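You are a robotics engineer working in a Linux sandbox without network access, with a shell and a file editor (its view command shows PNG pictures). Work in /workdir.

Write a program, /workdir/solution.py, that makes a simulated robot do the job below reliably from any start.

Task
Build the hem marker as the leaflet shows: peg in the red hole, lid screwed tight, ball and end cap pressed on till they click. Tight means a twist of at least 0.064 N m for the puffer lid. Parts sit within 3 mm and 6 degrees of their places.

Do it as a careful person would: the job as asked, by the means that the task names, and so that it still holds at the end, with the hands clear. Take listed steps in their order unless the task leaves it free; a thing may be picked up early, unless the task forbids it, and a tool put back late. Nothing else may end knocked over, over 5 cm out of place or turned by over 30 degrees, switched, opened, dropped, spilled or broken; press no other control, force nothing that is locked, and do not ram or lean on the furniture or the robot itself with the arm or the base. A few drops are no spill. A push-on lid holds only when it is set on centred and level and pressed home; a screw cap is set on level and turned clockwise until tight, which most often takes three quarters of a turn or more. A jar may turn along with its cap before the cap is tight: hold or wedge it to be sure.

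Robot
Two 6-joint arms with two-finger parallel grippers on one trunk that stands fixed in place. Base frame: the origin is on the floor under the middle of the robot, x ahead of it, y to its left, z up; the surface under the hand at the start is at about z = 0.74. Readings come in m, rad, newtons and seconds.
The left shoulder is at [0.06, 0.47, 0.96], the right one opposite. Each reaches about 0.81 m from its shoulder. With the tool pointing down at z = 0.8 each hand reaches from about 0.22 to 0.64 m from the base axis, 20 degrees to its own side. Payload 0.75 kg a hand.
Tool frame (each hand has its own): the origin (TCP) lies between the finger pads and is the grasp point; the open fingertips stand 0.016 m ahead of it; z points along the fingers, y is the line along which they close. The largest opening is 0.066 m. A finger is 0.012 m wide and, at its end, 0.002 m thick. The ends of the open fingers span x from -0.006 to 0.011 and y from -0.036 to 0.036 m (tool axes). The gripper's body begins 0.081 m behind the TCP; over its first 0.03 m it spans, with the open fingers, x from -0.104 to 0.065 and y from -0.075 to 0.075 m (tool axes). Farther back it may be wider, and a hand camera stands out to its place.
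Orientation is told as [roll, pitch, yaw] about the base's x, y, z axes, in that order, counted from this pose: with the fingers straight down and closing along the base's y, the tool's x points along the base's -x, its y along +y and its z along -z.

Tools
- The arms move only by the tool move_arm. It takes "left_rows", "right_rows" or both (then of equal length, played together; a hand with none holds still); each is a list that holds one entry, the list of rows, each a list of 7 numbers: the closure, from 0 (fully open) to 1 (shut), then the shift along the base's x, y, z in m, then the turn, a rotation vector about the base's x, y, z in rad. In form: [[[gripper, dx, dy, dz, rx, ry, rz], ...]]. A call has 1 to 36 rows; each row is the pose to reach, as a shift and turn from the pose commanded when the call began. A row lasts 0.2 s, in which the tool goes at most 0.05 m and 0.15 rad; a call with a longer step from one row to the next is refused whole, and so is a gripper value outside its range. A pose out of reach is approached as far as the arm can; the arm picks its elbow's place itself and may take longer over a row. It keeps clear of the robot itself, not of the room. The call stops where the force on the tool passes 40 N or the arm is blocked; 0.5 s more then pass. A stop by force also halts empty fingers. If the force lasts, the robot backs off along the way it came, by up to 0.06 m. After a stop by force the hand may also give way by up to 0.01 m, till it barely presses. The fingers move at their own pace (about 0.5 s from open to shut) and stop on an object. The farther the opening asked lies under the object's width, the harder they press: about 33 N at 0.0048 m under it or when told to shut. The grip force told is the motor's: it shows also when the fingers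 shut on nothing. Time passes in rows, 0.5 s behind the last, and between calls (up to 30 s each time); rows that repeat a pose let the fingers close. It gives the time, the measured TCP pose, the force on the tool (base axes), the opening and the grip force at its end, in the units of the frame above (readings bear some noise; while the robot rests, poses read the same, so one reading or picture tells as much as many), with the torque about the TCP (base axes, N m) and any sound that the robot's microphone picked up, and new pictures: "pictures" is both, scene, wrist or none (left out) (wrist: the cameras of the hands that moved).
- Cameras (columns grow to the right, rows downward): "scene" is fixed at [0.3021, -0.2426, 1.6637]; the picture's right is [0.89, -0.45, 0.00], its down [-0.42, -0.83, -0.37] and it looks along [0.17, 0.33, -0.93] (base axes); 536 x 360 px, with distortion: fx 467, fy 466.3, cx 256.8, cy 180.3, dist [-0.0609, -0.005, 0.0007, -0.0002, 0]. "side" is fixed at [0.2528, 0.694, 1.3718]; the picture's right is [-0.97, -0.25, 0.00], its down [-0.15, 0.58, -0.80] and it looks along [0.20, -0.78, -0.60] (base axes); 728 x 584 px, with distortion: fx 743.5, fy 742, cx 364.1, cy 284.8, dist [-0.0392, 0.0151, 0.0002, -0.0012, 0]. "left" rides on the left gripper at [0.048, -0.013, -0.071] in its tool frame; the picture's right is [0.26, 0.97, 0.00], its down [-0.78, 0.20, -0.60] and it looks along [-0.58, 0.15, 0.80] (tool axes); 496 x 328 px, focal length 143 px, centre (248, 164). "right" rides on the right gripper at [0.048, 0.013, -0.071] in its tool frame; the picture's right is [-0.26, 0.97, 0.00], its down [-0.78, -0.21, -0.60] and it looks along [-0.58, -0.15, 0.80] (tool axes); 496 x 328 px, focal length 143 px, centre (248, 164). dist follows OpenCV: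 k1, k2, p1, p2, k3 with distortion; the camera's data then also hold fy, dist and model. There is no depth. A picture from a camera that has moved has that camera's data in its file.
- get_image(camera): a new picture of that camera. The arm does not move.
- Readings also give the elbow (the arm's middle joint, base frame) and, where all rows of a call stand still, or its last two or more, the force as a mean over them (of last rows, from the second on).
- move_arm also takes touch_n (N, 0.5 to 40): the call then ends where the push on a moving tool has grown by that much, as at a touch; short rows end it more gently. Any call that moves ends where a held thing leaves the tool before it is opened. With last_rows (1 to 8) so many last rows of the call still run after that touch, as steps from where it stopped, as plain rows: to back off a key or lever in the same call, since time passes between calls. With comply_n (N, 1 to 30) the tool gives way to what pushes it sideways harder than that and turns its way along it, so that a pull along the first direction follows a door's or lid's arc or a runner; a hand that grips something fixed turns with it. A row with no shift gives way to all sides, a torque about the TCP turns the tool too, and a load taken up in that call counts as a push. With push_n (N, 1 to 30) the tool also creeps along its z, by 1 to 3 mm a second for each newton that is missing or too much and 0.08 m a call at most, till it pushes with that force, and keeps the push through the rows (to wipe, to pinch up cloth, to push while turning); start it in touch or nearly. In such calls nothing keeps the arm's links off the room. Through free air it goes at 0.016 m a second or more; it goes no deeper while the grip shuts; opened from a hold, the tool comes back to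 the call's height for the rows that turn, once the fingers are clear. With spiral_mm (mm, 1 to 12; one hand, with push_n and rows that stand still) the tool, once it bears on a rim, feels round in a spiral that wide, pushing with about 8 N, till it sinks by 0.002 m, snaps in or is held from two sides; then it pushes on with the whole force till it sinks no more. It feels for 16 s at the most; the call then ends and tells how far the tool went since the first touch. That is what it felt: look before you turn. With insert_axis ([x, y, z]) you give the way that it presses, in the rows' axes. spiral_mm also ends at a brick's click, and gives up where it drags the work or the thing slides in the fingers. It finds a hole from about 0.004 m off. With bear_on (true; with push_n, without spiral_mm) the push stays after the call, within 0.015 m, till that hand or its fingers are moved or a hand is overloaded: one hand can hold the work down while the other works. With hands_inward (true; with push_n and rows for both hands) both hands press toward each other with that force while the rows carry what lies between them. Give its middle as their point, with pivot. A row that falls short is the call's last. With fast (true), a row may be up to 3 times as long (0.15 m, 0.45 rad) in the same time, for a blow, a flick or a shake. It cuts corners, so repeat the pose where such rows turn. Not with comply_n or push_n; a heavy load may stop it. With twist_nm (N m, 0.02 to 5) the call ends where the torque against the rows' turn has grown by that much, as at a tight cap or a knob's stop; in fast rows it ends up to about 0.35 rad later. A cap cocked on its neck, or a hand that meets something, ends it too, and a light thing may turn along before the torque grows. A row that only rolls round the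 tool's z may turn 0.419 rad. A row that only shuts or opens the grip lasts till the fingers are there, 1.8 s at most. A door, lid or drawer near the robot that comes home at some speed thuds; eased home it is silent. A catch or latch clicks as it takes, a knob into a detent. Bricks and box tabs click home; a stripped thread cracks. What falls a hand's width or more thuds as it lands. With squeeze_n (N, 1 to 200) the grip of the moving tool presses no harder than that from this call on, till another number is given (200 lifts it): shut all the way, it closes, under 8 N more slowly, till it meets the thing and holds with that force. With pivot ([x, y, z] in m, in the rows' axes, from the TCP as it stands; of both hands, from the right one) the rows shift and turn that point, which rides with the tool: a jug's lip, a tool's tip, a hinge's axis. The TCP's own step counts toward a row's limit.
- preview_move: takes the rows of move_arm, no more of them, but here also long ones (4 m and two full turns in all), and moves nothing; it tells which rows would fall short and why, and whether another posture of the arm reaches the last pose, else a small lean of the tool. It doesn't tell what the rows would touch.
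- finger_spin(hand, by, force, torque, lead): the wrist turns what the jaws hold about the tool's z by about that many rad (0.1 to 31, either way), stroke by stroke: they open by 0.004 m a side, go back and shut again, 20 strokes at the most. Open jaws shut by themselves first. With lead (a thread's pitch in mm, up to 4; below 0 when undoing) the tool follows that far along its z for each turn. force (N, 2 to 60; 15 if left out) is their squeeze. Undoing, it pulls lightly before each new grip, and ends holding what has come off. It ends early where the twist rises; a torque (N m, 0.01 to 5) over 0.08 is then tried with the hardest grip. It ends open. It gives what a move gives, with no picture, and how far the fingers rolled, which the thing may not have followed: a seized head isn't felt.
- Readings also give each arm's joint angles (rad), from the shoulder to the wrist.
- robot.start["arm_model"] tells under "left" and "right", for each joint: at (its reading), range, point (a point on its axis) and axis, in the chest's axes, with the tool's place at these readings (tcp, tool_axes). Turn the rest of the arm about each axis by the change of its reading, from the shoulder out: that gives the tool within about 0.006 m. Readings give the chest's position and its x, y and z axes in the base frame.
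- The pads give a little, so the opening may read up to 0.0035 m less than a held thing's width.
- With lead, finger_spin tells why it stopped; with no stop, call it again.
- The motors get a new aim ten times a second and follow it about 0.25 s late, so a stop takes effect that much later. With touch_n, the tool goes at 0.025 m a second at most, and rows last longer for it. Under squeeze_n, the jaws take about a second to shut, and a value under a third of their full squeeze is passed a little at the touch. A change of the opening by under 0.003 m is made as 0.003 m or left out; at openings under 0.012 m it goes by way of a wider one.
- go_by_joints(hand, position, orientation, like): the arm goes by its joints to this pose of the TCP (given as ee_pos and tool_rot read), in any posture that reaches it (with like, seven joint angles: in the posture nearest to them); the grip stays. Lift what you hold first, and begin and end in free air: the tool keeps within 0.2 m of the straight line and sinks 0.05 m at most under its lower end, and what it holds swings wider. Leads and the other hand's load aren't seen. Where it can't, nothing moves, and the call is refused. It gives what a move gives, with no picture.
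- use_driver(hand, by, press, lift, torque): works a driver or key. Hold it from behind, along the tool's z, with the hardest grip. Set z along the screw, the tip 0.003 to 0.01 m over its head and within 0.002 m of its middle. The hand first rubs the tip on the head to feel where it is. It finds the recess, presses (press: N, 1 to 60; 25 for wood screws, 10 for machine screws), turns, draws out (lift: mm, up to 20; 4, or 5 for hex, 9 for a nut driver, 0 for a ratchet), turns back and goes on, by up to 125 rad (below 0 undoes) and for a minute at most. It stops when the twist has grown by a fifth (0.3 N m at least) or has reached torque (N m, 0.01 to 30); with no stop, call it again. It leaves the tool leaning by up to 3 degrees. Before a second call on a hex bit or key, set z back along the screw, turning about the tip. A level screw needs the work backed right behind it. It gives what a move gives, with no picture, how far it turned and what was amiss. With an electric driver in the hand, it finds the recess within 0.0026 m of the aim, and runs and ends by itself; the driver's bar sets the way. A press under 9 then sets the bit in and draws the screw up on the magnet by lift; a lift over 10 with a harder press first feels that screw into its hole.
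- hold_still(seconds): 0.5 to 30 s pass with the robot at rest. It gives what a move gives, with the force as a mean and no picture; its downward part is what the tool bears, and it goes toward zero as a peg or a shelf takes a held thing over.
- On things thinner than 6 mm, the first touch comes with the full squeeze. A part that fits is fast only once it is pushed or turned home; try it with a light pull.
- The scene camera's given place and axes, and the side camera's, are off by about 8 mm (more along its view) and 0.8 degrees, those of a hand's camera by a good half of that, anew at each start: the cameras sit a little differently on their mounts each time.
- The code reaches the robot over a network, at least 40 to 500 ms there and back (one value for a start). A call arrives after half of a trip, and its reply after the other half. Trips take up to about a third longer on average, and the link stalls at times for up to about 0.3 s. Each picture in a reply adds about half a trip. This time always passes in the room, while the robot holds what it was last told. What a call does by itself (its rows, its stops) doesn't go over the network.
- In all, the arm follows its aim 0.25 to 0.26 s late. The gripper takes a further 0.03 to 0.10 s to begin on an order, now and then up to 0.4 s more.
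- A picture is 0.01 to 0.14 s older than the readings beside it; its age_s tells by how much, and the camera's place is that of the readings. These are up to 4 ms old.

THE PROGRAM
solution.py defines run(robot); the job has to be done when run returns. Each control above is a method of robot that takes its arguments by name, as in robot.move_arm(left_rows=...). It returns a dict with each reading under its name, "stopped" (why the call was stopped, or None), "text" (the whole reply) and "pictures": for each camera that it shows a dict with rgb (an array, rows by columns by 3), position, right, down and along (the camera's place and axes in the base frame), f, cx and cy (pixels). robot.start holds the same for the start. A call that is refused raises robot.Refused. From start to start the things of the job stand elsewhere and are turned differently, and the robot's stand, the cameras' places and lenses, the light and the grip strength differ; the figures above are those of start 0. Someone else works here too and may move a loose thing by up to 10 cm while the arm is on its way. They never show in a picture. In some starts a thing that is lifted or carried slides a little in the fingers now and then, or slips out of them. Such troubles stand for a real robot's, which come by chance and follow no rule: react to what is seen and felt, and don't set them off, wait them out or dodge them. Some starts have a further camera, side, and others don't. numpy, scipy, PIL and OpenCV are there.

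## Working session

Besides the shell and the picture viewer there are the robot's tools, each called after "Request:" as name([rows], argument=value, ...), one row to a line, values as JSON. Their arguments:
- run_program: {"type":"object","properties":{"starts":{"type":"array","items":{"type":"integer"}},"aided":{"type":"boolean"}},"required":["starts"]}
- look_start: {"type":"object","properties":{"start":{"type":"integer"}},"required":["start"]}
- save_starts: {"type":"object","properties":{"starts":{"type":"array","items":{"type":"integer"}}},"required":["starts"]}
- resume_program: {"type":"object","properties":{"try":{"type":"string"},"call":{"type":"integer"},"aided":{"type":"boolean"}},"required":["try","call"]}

Start 0 reads:
clock: 0.0
left_ee_pos: [0.3329, 0.1173, 1.0213]
left_tool_rot: [0.017, 0.014, -0.004]
left_wrist_force: [-0.1, -1.0, 0.0]
left_wrist_torque: [-0.02, 0.02, 0.0]
left_width: 0.0659
left_grasp_force: 0.0
left_joint angles: [0.913, 0.319, 0.0, 1.269, 0.0, 1.578, 0.908]
left_elbow: [0.1519, 0.3511, 1.226]
right_ee_pos: [0.3102, -0.1699, 1.0451]
right_tool_rot: [-0.016, 0.012, 0.005]
right_wrist_force: [0.2, 0.2, -0.3]
right_wrist_torque: [0.03, 0.03, -0.04]
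right_width: 0.0659
right_grasp_force: 0.1
right_joint angles: [0.876, 0.12, 0.0, 1.471, 0.0, 1.573, 0.871]
right_elbow: [0.1212, -0.397, 1.2511]
chest position: [-0.0002, -0.0001, 0.96]
chest axes: [[1.0, 0.0, 0.0], [0.0, 1.0, 0.0], [0.0, 0.0, 1.0]]
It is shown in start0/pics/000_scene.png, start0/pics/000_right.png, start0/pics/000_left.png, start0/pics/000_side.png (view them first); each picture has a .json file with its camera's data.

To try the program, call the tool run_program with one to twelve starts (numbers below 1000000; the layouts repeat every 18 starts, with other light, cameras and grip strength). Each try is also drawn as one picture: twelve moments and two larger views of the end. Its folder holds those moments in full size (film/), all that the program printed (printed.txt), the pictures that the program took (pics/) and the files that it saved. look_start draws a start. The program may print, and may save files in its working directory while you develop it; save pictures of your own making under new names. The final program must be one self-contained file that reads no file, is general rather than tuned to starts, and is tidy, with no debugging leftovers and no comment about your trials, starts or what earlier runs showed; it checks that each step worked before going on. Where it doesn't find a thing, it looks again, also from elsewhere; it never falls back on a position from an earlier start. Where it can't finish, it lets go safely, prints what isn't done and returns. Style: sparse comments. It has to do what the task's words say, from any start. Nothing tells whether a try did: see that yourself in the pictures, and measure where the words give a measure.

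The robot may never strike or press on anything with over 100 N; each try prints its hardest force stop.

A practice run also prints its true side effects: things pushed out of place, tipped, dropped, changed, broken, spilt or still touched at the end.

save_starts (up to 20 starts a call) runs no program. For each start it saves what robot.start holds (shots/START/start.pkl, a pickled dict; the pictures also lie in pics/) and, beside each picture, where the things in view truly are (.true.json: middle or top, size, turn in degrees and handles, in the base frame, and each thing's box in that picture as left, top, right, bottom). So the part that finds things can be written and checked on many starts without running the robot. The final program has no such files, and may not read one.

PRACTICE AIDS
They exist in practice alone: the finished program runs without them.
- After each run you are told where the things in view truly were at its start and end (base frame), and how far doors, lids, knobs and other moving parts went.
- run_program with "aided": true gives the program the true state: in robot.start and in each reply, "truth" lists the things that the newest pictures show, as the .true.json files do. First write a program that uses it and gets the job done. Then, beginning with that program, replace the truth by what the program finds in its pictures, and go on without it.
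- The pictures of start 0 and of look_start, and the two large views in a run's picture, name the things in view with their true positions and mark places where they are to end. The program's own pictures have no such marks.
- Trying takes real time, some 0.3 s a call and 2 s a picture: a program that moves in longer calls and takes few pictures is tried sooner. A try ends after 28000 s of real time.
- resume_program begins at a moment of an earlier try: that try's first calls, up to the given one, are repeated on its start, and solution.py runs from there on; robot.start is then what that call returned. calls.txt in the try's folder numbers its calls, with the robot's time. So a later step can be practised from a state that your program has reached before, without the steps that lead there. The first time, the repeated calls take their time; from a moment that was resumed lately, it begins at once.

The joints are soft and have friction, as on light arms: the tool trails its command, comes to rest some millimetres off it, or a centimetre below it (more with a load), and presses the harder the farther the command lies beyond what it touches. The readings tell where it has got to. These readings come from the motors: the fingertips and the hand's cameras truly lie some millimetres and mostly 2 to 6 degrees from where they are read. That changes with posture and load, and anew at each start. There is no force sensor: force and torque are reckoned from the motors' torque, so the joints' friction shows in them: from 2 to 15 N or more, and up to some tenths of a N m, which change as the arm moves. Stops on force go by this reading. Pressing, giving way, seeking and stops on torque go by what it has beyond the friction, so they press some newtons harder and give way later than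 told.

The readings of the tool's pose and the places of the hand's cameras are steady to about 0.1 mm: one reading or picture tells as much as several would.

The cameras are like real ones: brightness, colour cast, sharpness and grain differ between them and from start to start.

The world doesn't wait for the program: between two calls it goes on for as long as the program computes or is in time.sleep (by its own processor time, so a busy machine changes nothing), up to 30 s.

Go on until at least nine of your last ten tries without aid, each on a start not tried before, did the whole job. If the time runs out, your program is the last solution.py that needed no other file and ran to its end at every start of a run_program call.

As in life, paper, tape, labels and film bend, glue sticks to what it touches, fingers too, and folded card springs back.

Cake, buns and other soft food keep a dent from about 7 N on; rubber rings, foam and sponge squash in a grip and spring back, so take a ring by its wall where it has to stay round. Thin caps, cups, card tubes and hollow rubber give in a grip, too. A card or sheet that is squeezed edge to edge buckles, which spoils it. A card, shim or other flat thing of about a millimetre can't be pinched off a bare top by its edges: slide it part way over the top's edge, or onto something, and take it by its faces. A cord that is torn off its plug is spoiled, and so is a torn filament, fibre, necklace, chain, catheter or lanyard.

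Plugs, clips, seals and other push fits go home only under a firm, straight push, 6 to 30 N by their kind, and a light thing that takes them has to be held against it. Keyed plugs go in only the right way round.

```bash
cd /workdir; ls -laR . | head -60; cat start0/pics/*.json | head -200
```

```text
.:
total 16
drwxr-xr-x  4 agent agent 4096 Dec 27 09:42 .
drwxr-xr-x 22 root  root  4096 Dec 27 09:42 ..
drwxr-xr-x  2 agent agent 4096 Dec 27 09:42 pics
drwxr-xr-x  3 agent agent 4096 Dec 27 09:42 start0

./pics:
total 8
drwxr-xr-x 2 agent agent 4096 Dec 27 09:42 .
drwxr-xr-x 4 agent agent 4096 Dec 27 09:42 ..

./start0:
total 12
drwxr-xr-x 3 agent agent 4096 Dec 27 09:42 .
drwxr-xr-x 4 agent agent 4096 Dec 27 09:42 ..
drwxr-xr-x 2 agent agent 4096 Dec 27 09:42 pics

./start0/pics:
total 1372
drwxr-xr-x 2 agent agent   4096 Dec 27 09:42 .
drwxr-xr-x 3 agent agent   4096 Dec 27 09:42 ..
-rw-r--r-- 1 agent agent    197 Jan  1  1970 000_left.json
-rw-r--r-- 1 agent agent 277680 Jan  1  1970 000_left.png
-rw-r--r-- 1 agent agent    198 Jan  1  1970 000_right.json
-rw-r--r-- 1 agent agent 240900 Jan  1  1970 000_right.png
-rw-r--r-- 1 agent agent    275 Jan  1  1970 000_scene.json
-rw-r--r-- 1 agent agent 281175 Jan  1  1970 000_scene.png
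-rw-r--r-- 1 agent agent    273 Jan  1  1970 000_side.json
-rw-r--r-- 1 agent agent 575197 Jan  1  1970 000_side.png
{"position": [0.2859, 0.1027, 1.0921], "right": [-0.2519, 0.9675, 0.0223], "down": [0.7849, 0.1908, 0.5895], "along": [0.5661, 0.1659, -0.8075], "f": 143.2, "cx": 248.0, "cy": 164.0, "age_s": 0.03}{"position": [0.262, -0.156, 1.1165], "right": [0.251, 0.9678, -0.0175], "down": [0.7843, -0.1928, 0.5898], "along": [0.5674, -0.1618, -0.8074], "f": 143.2, "cx": 248.0, "cy": 164.0, "age_s": 0.028}{"position": [0.3021, -0.2426, 1.6637], "right": [0.893, -0.4501, 0.0], "down": [-0.4179, -0.829, -0.3717], "along": [0.1673, 0.332, -0.9283], "f": 467.0, "cx": 256.8, "cy": 180.3, "fy": 466.3, "dist": [-0.0609, -0.005, 0.0007, -0.0002, 0], "model": "radial", "age_s": 0.039}{"position": [0.2528, 0.694, 1.3718], "right": [-0.9692, -0.2463, 0.0], "down": [-0.1478, 0.5816, -0.8], "along": [0.197, -0.7753, -0.6001], "f": 743.5, "cx": 364.1, "cy": 284.8, "fy": 742.0, "dist": [-0.0392, 0.0151, 0.0002, -0.0012, 0], "model": "radial", "age_s": 0.054}
```

View /workdir/start0/pics/000_scene.png

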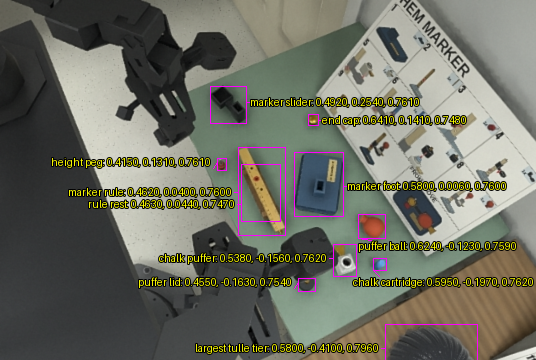

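View /workdir/start0/pics/000_side.png

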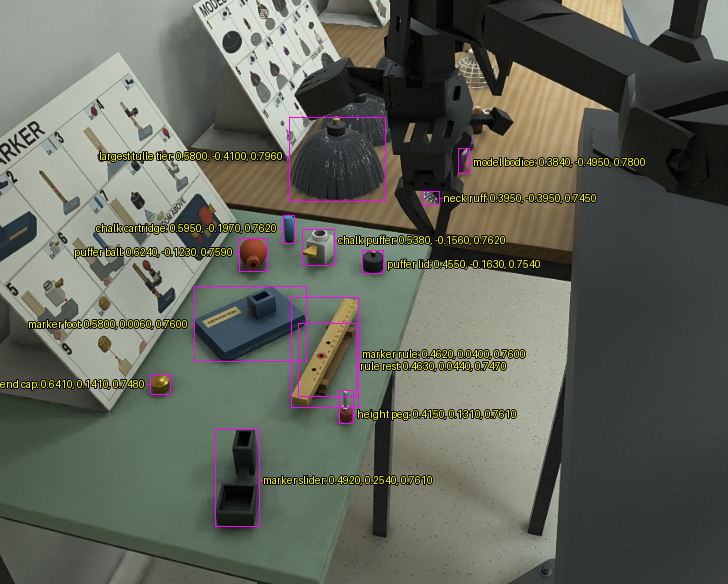

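View /workdir/start0/pics/000_left.png

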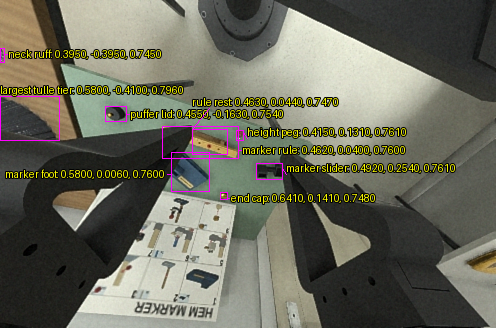

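View /workdir/start0/pics/000_right.png

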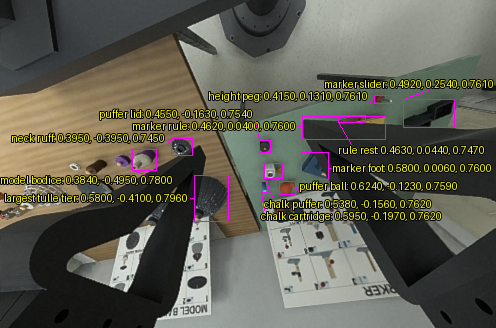

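Request:
save_starts(starts=[0,1,2,3,4,5,6,7,8,9,10,11,12,13,14,15,16,17])

```text
shots/0: start.pkl, pics/000_scene.true.json, pics/000_right.true.json, pics/000_left.true.json, pics/000_side.true.json
shots/1: start.pkl, pics/000_scene.true.json, pics/000_right.true.json, pics/000_left.true.json, pics/000_side.true.json
shots/2: start.pkl, pics/000_scene.true.json, pics/000_right.true.json, pics/000_left.true.json, pics/000_side.true.json
shots/3: start.pkl, pics/000_scene.true.json, pics/000_right.true.json, pics/000_left.true.json, pics/000_side.true.json
shots/4: start.pkl, pics/000_scene.true.json, pics/000_right.true.json, pics/000_left.true.json, pics/000_side.true.json
shots/5: start.pkl, pics/000_scene.true.json, pics/000_right.true.json, pics/000_left.true.json, pics/000_side.true.json
shots/6: start.pkl, pics/000_scene.true.json, pics/000_right.true.json, pics/000_left.true.json, pics/000_side.true.json
shots/7: start.pkl, pics/000_scene.true.json, pics/000_right.true.json, pics/000_left.true.json, pics/000_side.true.json
shots/8: start.pkl, pics/000_scene.true.json, pics/000_right.true.json, pics/000_left.true.json, pics/000_side.true.json
shots/9: start.pkl, pics/000_scene.true.json, pics/000_right.true.json, pics/000_left.true.json, pics/000_side.true.json
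shots/10: start.pkl, pics/000_scene.true.json, pics/000_right.true.json, pics/000_left.true.json, pics/000_side.true.json
shots/11: start.pkl, pics/000_scene.true.json, pics/000_right.true.json, pics/000_left.true.json, pics/000_side.true.json
shots/12: start.pkl, pics/000_scene.true.json, pics/000_right.true.json, pics/000_left.true.json, pics/000_side.true.json
shots/13: start.pkl, pics/000_scene.true.json, pics/000_right.true.json, pics/000_left.true.json, pics/000_side.true.json
shots/14: start.pkl, pics/000_scene.true.json, pics/000_right.true.json, pics/000_left.true.json, pics/000_side.true.json
shots/15: start.pkl, pics/000_scene.true.json, pics/000_right.true.json, pics/000_left.true.json, pics/000_side.true.json
shots/16: start.pkl, pics/000_scene.true.json, pics/000_right.true.json, pics/000_left.true.json, pics/000_side.true.json
shots/17: start.pkl, pics/000_scene.true.json, pics/000_right.true.json, pics/000_left.true.json, pics/000_side.true.json
```

```bash
cd /workdir; ls -R shots | head -40; nproc; free -g; python3 -c "import numpy, scipy, cv2, PIL, sys; print(sys.version, numpy.__version__, scipy.__version__, cv2.__version__, PIL.__version__)"; pip list 2>/dev/null
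```

```text
shots:
0
1
10
11
12
13
14
15
16
17
2
3
4
5
6
7
8
9

shots/0:
pics
start.pkl

shots/0/pics:
000_left.json
000_left.png
000_left.true.json
000_right.json
000_right.png
000_right.true.json
000_scene.json
000_scene.png
000_scene.true.json
000_side.json
000_side.png
000_side.true.json

shots/1:
pics
2
               total        used        free      shared  buff/cache   available
Mem:               3           0           3           0           0           3
Swap:              0           0           0
3.13.15 (main, Aug  5 2026, 12:25:43) [GCC 15.3.0] 2.3.5 1.16.1 4.12.0 12.3.0
```

```bash
cd /workdir; cat shots/0/pics/000_scene.true.json; echo; cat shots/0/pics/000_side.true.json; echo; python3 -c "
import pickle
d=pickle.load(open('shots/0/start.pkl','rb'))
for k,v in d.items():
    if k=='pictures':
        for c,p in v.items(): print(c,{a:(b if a!='rgb' else b.shape) for a,b in p.items()})
    else: print(k,v)
"
```

```text
{"time_s": 0.0, "things": [{"name": "marker foot", "centre": [0.58, 0.006, 0.76], "size": [0.13, 0.09, 0.04], "yaw": 53.0, "tilt": 0, "foot_top_z": [0.74, 0.78], "box": [294, 152, 343, 216]}, {"name": "marker rule", "centre": [0.462, 0.04, 0.76], "size": [0.02, 0.012, 0.198], "yaw": 177.0, "tilt": 90, "foot_top_z": [0.754, 0.766], "box": [238, 147, 285, 235]}, {"name": "height peg", "centre": [0.415, 0.131, 0.761], "size": [0.016, 0.016, 0.043], "yaw": -68.0, "tilt": 0, "foot_top_z": [0.74, 0.783], "box": [217, 158, 226, 170]}, {"name": "marker slider", "centre": [0.492, 0.254, 0.761], "size": [0.09, 0.037, 0.042], "yaw": 103.0, "tilt": 0, "foot_top_z": [0.74, 0.782], "box": [210, 86, 246, 123]}, {"name": "chalk puffer", "centre": [0.538, -0.156, 0.762], "size": [0.051, 0.03, 0.044], "yaw": 80.0, "tilt": 0, "foot_top_z": [0.74, 0.784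], "box": [333, 244, 356, 276]}, {"name": "chalk cartridge", "centre": [0.595, -0.197, 0.762], "size": [0.014, 0.014, 0.044], "yaw": -84.0, "tilt": 0, "foot_top_z": [0.74, 0.784], "box": [373, 258, 386, 270]}, {"name": "puffer lid", "centre": [0.455, -0.163, 0.754], "size": [0.03, 0.029, 0.029], "yaw": -57.0, "tilt": 0, "foot_top_z": [0.74, 0.769], "box": [298, 278, 315, 291]}, {"name": "puffer ball", "centre": [0.624, -0.123, 0.759], "size": [0.04, 0.038, 0.05], "yaw": 22.0, "tilt": 90, "foot_top_z": [0.74, 0.778], "box": [358, 214, 385, 238]}, {"name": "end cap", "centre": [0.641, 0.141, 0.748], "size": [0.022, 0.022, 0.016], "yaw": 65.0, "tilt": 0, "foot_top_z": [0.74, 0.756], "box": [308, 114, 318, 125]}, {"name": "rule rest", "centre": [0.463, 0.044, 0.747], "size": [0.12, 0.036, 0.014], "yaw": -93.0, "tilt": 0, "foot_top_z": [0.74, 0.754], "box": [241, 164, 280, 221]}, {"name": "neck ruff", "centre": [0.395, -0.395, 0.745], "size": [0.058, 0.055, 0.011], "yaw": 90.0, "tilt": 0, "foot_top_z": [0.74, 0.751]}, {"name": "model bodice", "centre": [0.384, -0.495, 0.78], "size": [0.052, 0.04, 0.08], "yaw": -90.0, "tilt": 0, "foot_top_z": [0.74, 0.82]}, {"name": "largest tulle tier", "centre": [0.58, -0.41, 0.796], "size": [0.16, 0.16, 0.112], "yaw": 90.0, "tilt": 0, "foot_top_z": [0.74, 0.852], "box": [385, 324, 477, 371]}]}
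{"time_s": 0.0, "things": [{"name": "marker foot", "centre": [0.58, 0.006, 0.76], "size": [0.13, 0.09, 0.04], "yaw": 53.0, "tilt": 0, "foot_top_z": [0.74, 0.78], "box": [194, 286, 306, 361]}, {"name": "marker rule", "centre": [0.462, 0.04, 0.76], "size": [0.02, 0.012, 0.198], "yaw": 177.0, "tilt": 90, "foot_top_z": [0.754, 0.766], "box": [291, 297, 358, 407]}, {"name": "height peg", "centre": [0.415, 0.131, 0.761], "size": [0.016, 0.016, 0.043], "yaw": -68.0, "tilt": 0, "foot_top_z": [0.74, 0.783], "box": [339, 390, 353, 423]}, {"name": "marker slider", "centre": [0.492, 0.254, 0.761], "size": [0.09, 0.037, 0.042], "yaw": 103.0, "tilt": 0, "foot_top_z": [0.74, 0.782], "box": [215, 429, 259, 526]}, {"name": "chalk puffer", "centre": [0.538, -0.156, 0.762], "size": [0.051, 0.03, 0.044], "yaw": 80.0, "tilt": 0, "foot_top_z": [0.74, 0.784], "box": [302, 229, 334, 265]}, {"name": "chalk cartridge", "centre": [0.595, -0.197, 0.762], "size": [0.014, 0.014, 0.044], "yaw": -84.0, "tilt": 0, "foot_top_z": [0.74, 0.784], "box": [283, 215, 294, 243]}, {"name": "puffer lid", "centre": [0.455, -0.163, 0.754], "size": [0.03, 0.029, 0.029], "yaw": -57.0, "tilt": 0, "foot_top_z": [0.74, 0.769], "box": [362, 250, 383, 273]}, {"name": "puffer ball", "centre": [0.624, -0.123, 0.759], "size": [0.04, 0.038, 0.05], "yaw": 22.0, "tilt": 90, "foot_top_z": [0.74, 0.778], "box": [239, 238, 267, 271]}, {"name": "end cap", "centre": [0.641, 0.141, 0.748], "size": [0.022, 0.022, 0.016], "yaw": 65.0, "tilt": 0, "foot_top_z": [0.74, 0.756], "box": [150, 374, 170, 394]}, {"name": "rule rest", "centre": [0.463, 0.044, 0.747], "size": [0.12, 0.036, 0.014], "yaw": -93.0, "tilt": 0, "foot_top_z": [0.74, 0.754], "box": [298, 323, 356, 396]}, {"name": "neck ruff", "centre": [0.395, -0.395, 0.745], "size": [0.058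, 0.055, 0.011], "yaw": 90.0, "tilt": 0, "foot_top_z": [0.74, 0.751], "box": [422, 191, 439, 204]}, {"name": "model bodice", "centre": [0.384, -0.495, 0.78], "size": [0.052, 0.04, 0.08], "yaw": -90.0, "tilt": 0, "foot_top_z": [0.74, 0.82], "box": [458, 148, 469, 173]}, {"name": "largest tulle tier", "centre": [0.58, -0.41, 0.796], "size": [0.16, 0.16, 0.112], "yaw": 90.0, "tilt": 0, "foot_top_z": [0.74, 0.852], "box": [289, 117, 385, 201]}]}
stopped None
text clock: 0.0
left_ee_pos: [0.3329, 0.1173, 1.0213]
left_tool_rot: [0.017, 0.014, -0.004]
left_wrist_force: [-0.1, -1.0, 0.0]
left_wrist_torque: [-0.02, 0.02, 0.0]
left_width: 0.0659
left_grasp_force: 0.0
left_joint angles: [0.913, 0.319, 0.0, 1.269, 0.0, 1.578, 0.908]
left_elbow: [0.1519, 0.3511, 1.226]
right_ee_pos: [0.3102, -0.1699, 1.0451]
right_tool_rot: [-0.016, 0.012, 0.005]
right_wrist_force: [0.2, 0.2, -0.3]
right_wrist_torque: [0.03, 0.03, -0.04]
right_width: 0.0659
right_grasp_force: 0.1
right_joint angles: [0.876, 0.12, 0.0, 1.471, 0.0, 1.573, 0.871]
right_elbow: [0.1212, -0.397, 1.2511]
chest position: [-0.0002, -0.0001, 0.96]
chest axes: [[1.0, 0.0, 0.0], [0.0, 1.0, 0.0], [0.0, 0.0, 1.0]]
clock 0.0
left_ee_pos [0.3329, 0.1173, 1.0213]
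left_tool_rot [0.017, 0.014, -0.004]
left_wrist_force [-0.1, -1.0, 0.0]
left_wrist_torque [-0.02, 0.02, 0.0]
left_width 0.0659
left_grasp_force 0.0
left_joint angles [0.913, 0.319, 0.0, 1.269, 0.0, 1.578, 0.908]
left_elbow [0.1519, 0.3511, 1.226]
right_ee_pos [0.3102, -0.1699, 1.0451]
right_tool_rot [-0.016, 0.012, 0.005]
right_wrist_force [0.2, 0.2, -0.3]
right_wrist_torque [0.03, 0.03, -0.04]
right_width 0.0659
right_grasp_force 0.1
right_joint angles [0.876, 0.12, 0.0, 1.471, 0.0, 1.573, 0.871]
right_elbow [0.1212, -0.397, 1.2511]
chest position [-0.0002, -0.0001, 0.96]
chest axes [[1.0, 0.0, 0.0], [0.0, 1.0, 0.0], [0.0, 0.0, 1.0]]
scene {'position': array([ 0.3021, -0.2426,  1.6637]), 'right': array([ 0.893 , -0.4501,  0.    ]), 'down': array([-0.4179, -0.829 , -0.3717]), 'along': array([ 0.1673,  0.332 , -0.9283]), 'f': 467.0, 'cx': 256.8, 'cy': 180.3, 'fy': 466.3, 'dist': array([-0.0609, -0.005 ,  0.0007, -0.0002,  0.    ]), 'model': 'radial', 'age_s': 0.039, 'rgb': (360, 536, 3)}
right {'position': array([ 0.262 , -0.156 ,  1.1165]), 'right': array([ 0.251 ,  0.9678, -0.0175]), 'down': array([ 0.7843, -0.1928,  0.5898]), 'along': array([ 0.5674, -0.1618, -0.8074]), 'f': 143.2, 'cx': 248.0, 'cy': 164.0, 'age_s': 0.028, 'rgb': (328, 496, 3)}
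left {'position': array([0.2859, 0.1027, 1.0921]), 'right': array([-0.2519,  0.9675,  0.0223]), 'down': array([0.7849, 0.1908, 0.5895]), 'along': array([ 0.5661,  0.1659, -0.8075]), 'f': 143.2, 'cx': 248.0, 'cy': 164.0, 'age_s': 0.03, 'rgb': (328, 496, 3)}
side {'position': array([0.2528, 0.694 , 1.3718]), 'right': array([-0.9692, -0.2463,  0.    ]), 'down': array([-0.1478,  0.5816, -0.8   ]), 'along': array([ 0.197 , -0.7753, -0.6001]), 'f': 743.5, 'cx': 364.1, 'cy': 284.8, 'fy': 742.0, 'dist': array([-0.0392,  0.0151,  0.0002, -0.0012,  0.    ]), 'model': 'radial', 'age_s': 0.054, 'rgb': (584, 728, 3)}
arm_model {'left': {'at': [0.91211, 0.31922, 0.0, 1.26868, 0.0007, 1.57725, 0.90722], 'range': [[-3.05433, 3.05433], [-1.81514, 1.22173], [0.0, 0.0], [0.03491, 3.10669], [-3.05433, 3.05433], [-1.8326, 2.19911], [-3.05433, 3.05433]], 'point': [[0.06, 0.47, -0.048], [0.06, 0.47, 0.0], [0.06, 0.47, 0.0], [0.1522, 0.3508, 0.2662], [0.2746, 0.1927, 0.2627], [0.3359, 0.1136, 0.261], [0.3343, 0.1156, 0.1563]], 'axis': [[0.0, 0.0, -1.0], [0.7908, 0.6121, 0.0], [0.0, 0.0, 0.0], [0.7908, 0.6121, 0.0], [-0.612, 0.7906, 0.0171], [0.7908, 0.6121, -0.0006], [0.0149, -0.0182, 0.9997]], 'slides': [False, False, False, False, False, False, False], 'tcp': [0.3329, 0.1173, 0.0613], 'tool_axes': [[-0.9999, 0.0039, 0.0142], [0.0042, 0.9998, 0.0182], [-0.0141, 0.0182, -0.9997]]}, 'right': {'at': [0.87616, 0.11973, 0.0, 1.47096, 0.00035, 1.57202, 0.87057], 'range': [[-3.05433, 3.05433], [-1.81514, 1.22173], [0.0, 0.0], [0.03491, 3.10669], [-3.05433, 3.05433], [-1.8326, 2.19911], [-3.05433, 3.05433]], 'point': [[0.06, -0.47, -0.0481], [0.06, -0.47, 0.0], [0.06, -0.47, 0.0], [0.1208, -0.3971, 0.2907], [0.2488, -0.2434, 0.2868], [0.3127, -0.1666, 0.2848], [0.3113, -0.1683, 0.1801]], 'axis': [[0.0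, 0.0, 1.0], [-0.7683, 0.6401, 0.0], [0.0, 0.0, 0.0], [-0.7683, 0.6401, 0.0], [0.6399, 0.7682, -0.0198], [-0.7683, 0.6401, 0.0004], [-0.0137, -0.0158, -0.9998]], 'slides': [False, False, False, False, False, False, False], 'tcp': [0.3101, -0.1698, 0.0851], 'tool_axes': [[-0.9999, -0.0048, 0.013], [-0.005, 0.9999, -0.0158], [-0.0129, -0.0158, -0.9998]]}}
```

```bash
cd /workdir; mkdir -p v; python3 -c "
from PIL import Image
import pickle
ims=[Image.open(f'shots/{i}/pics/000_scene.png') for i in range(18)]
print([i.size for i in ims])
for k in range(2):
    W=Image.new('RGB',(536*3,360*3))
    for j in range(9):
        W.paste(ims[k*9+j],((j%3)*536,(j//3)*360))
    W.save(f'v/scenes{k}.png')
"
```

```text
[(536, 360), (536, 360), (536, 360), (536, 360), (536, 360), (536, 360), (536, 360), (536, 360), (536, 360), (536, 360), (536, 360), (536, 360), (536, 360), (536, 360), (536, 360), (536, 360), (536, 360), (536, 360)]
```

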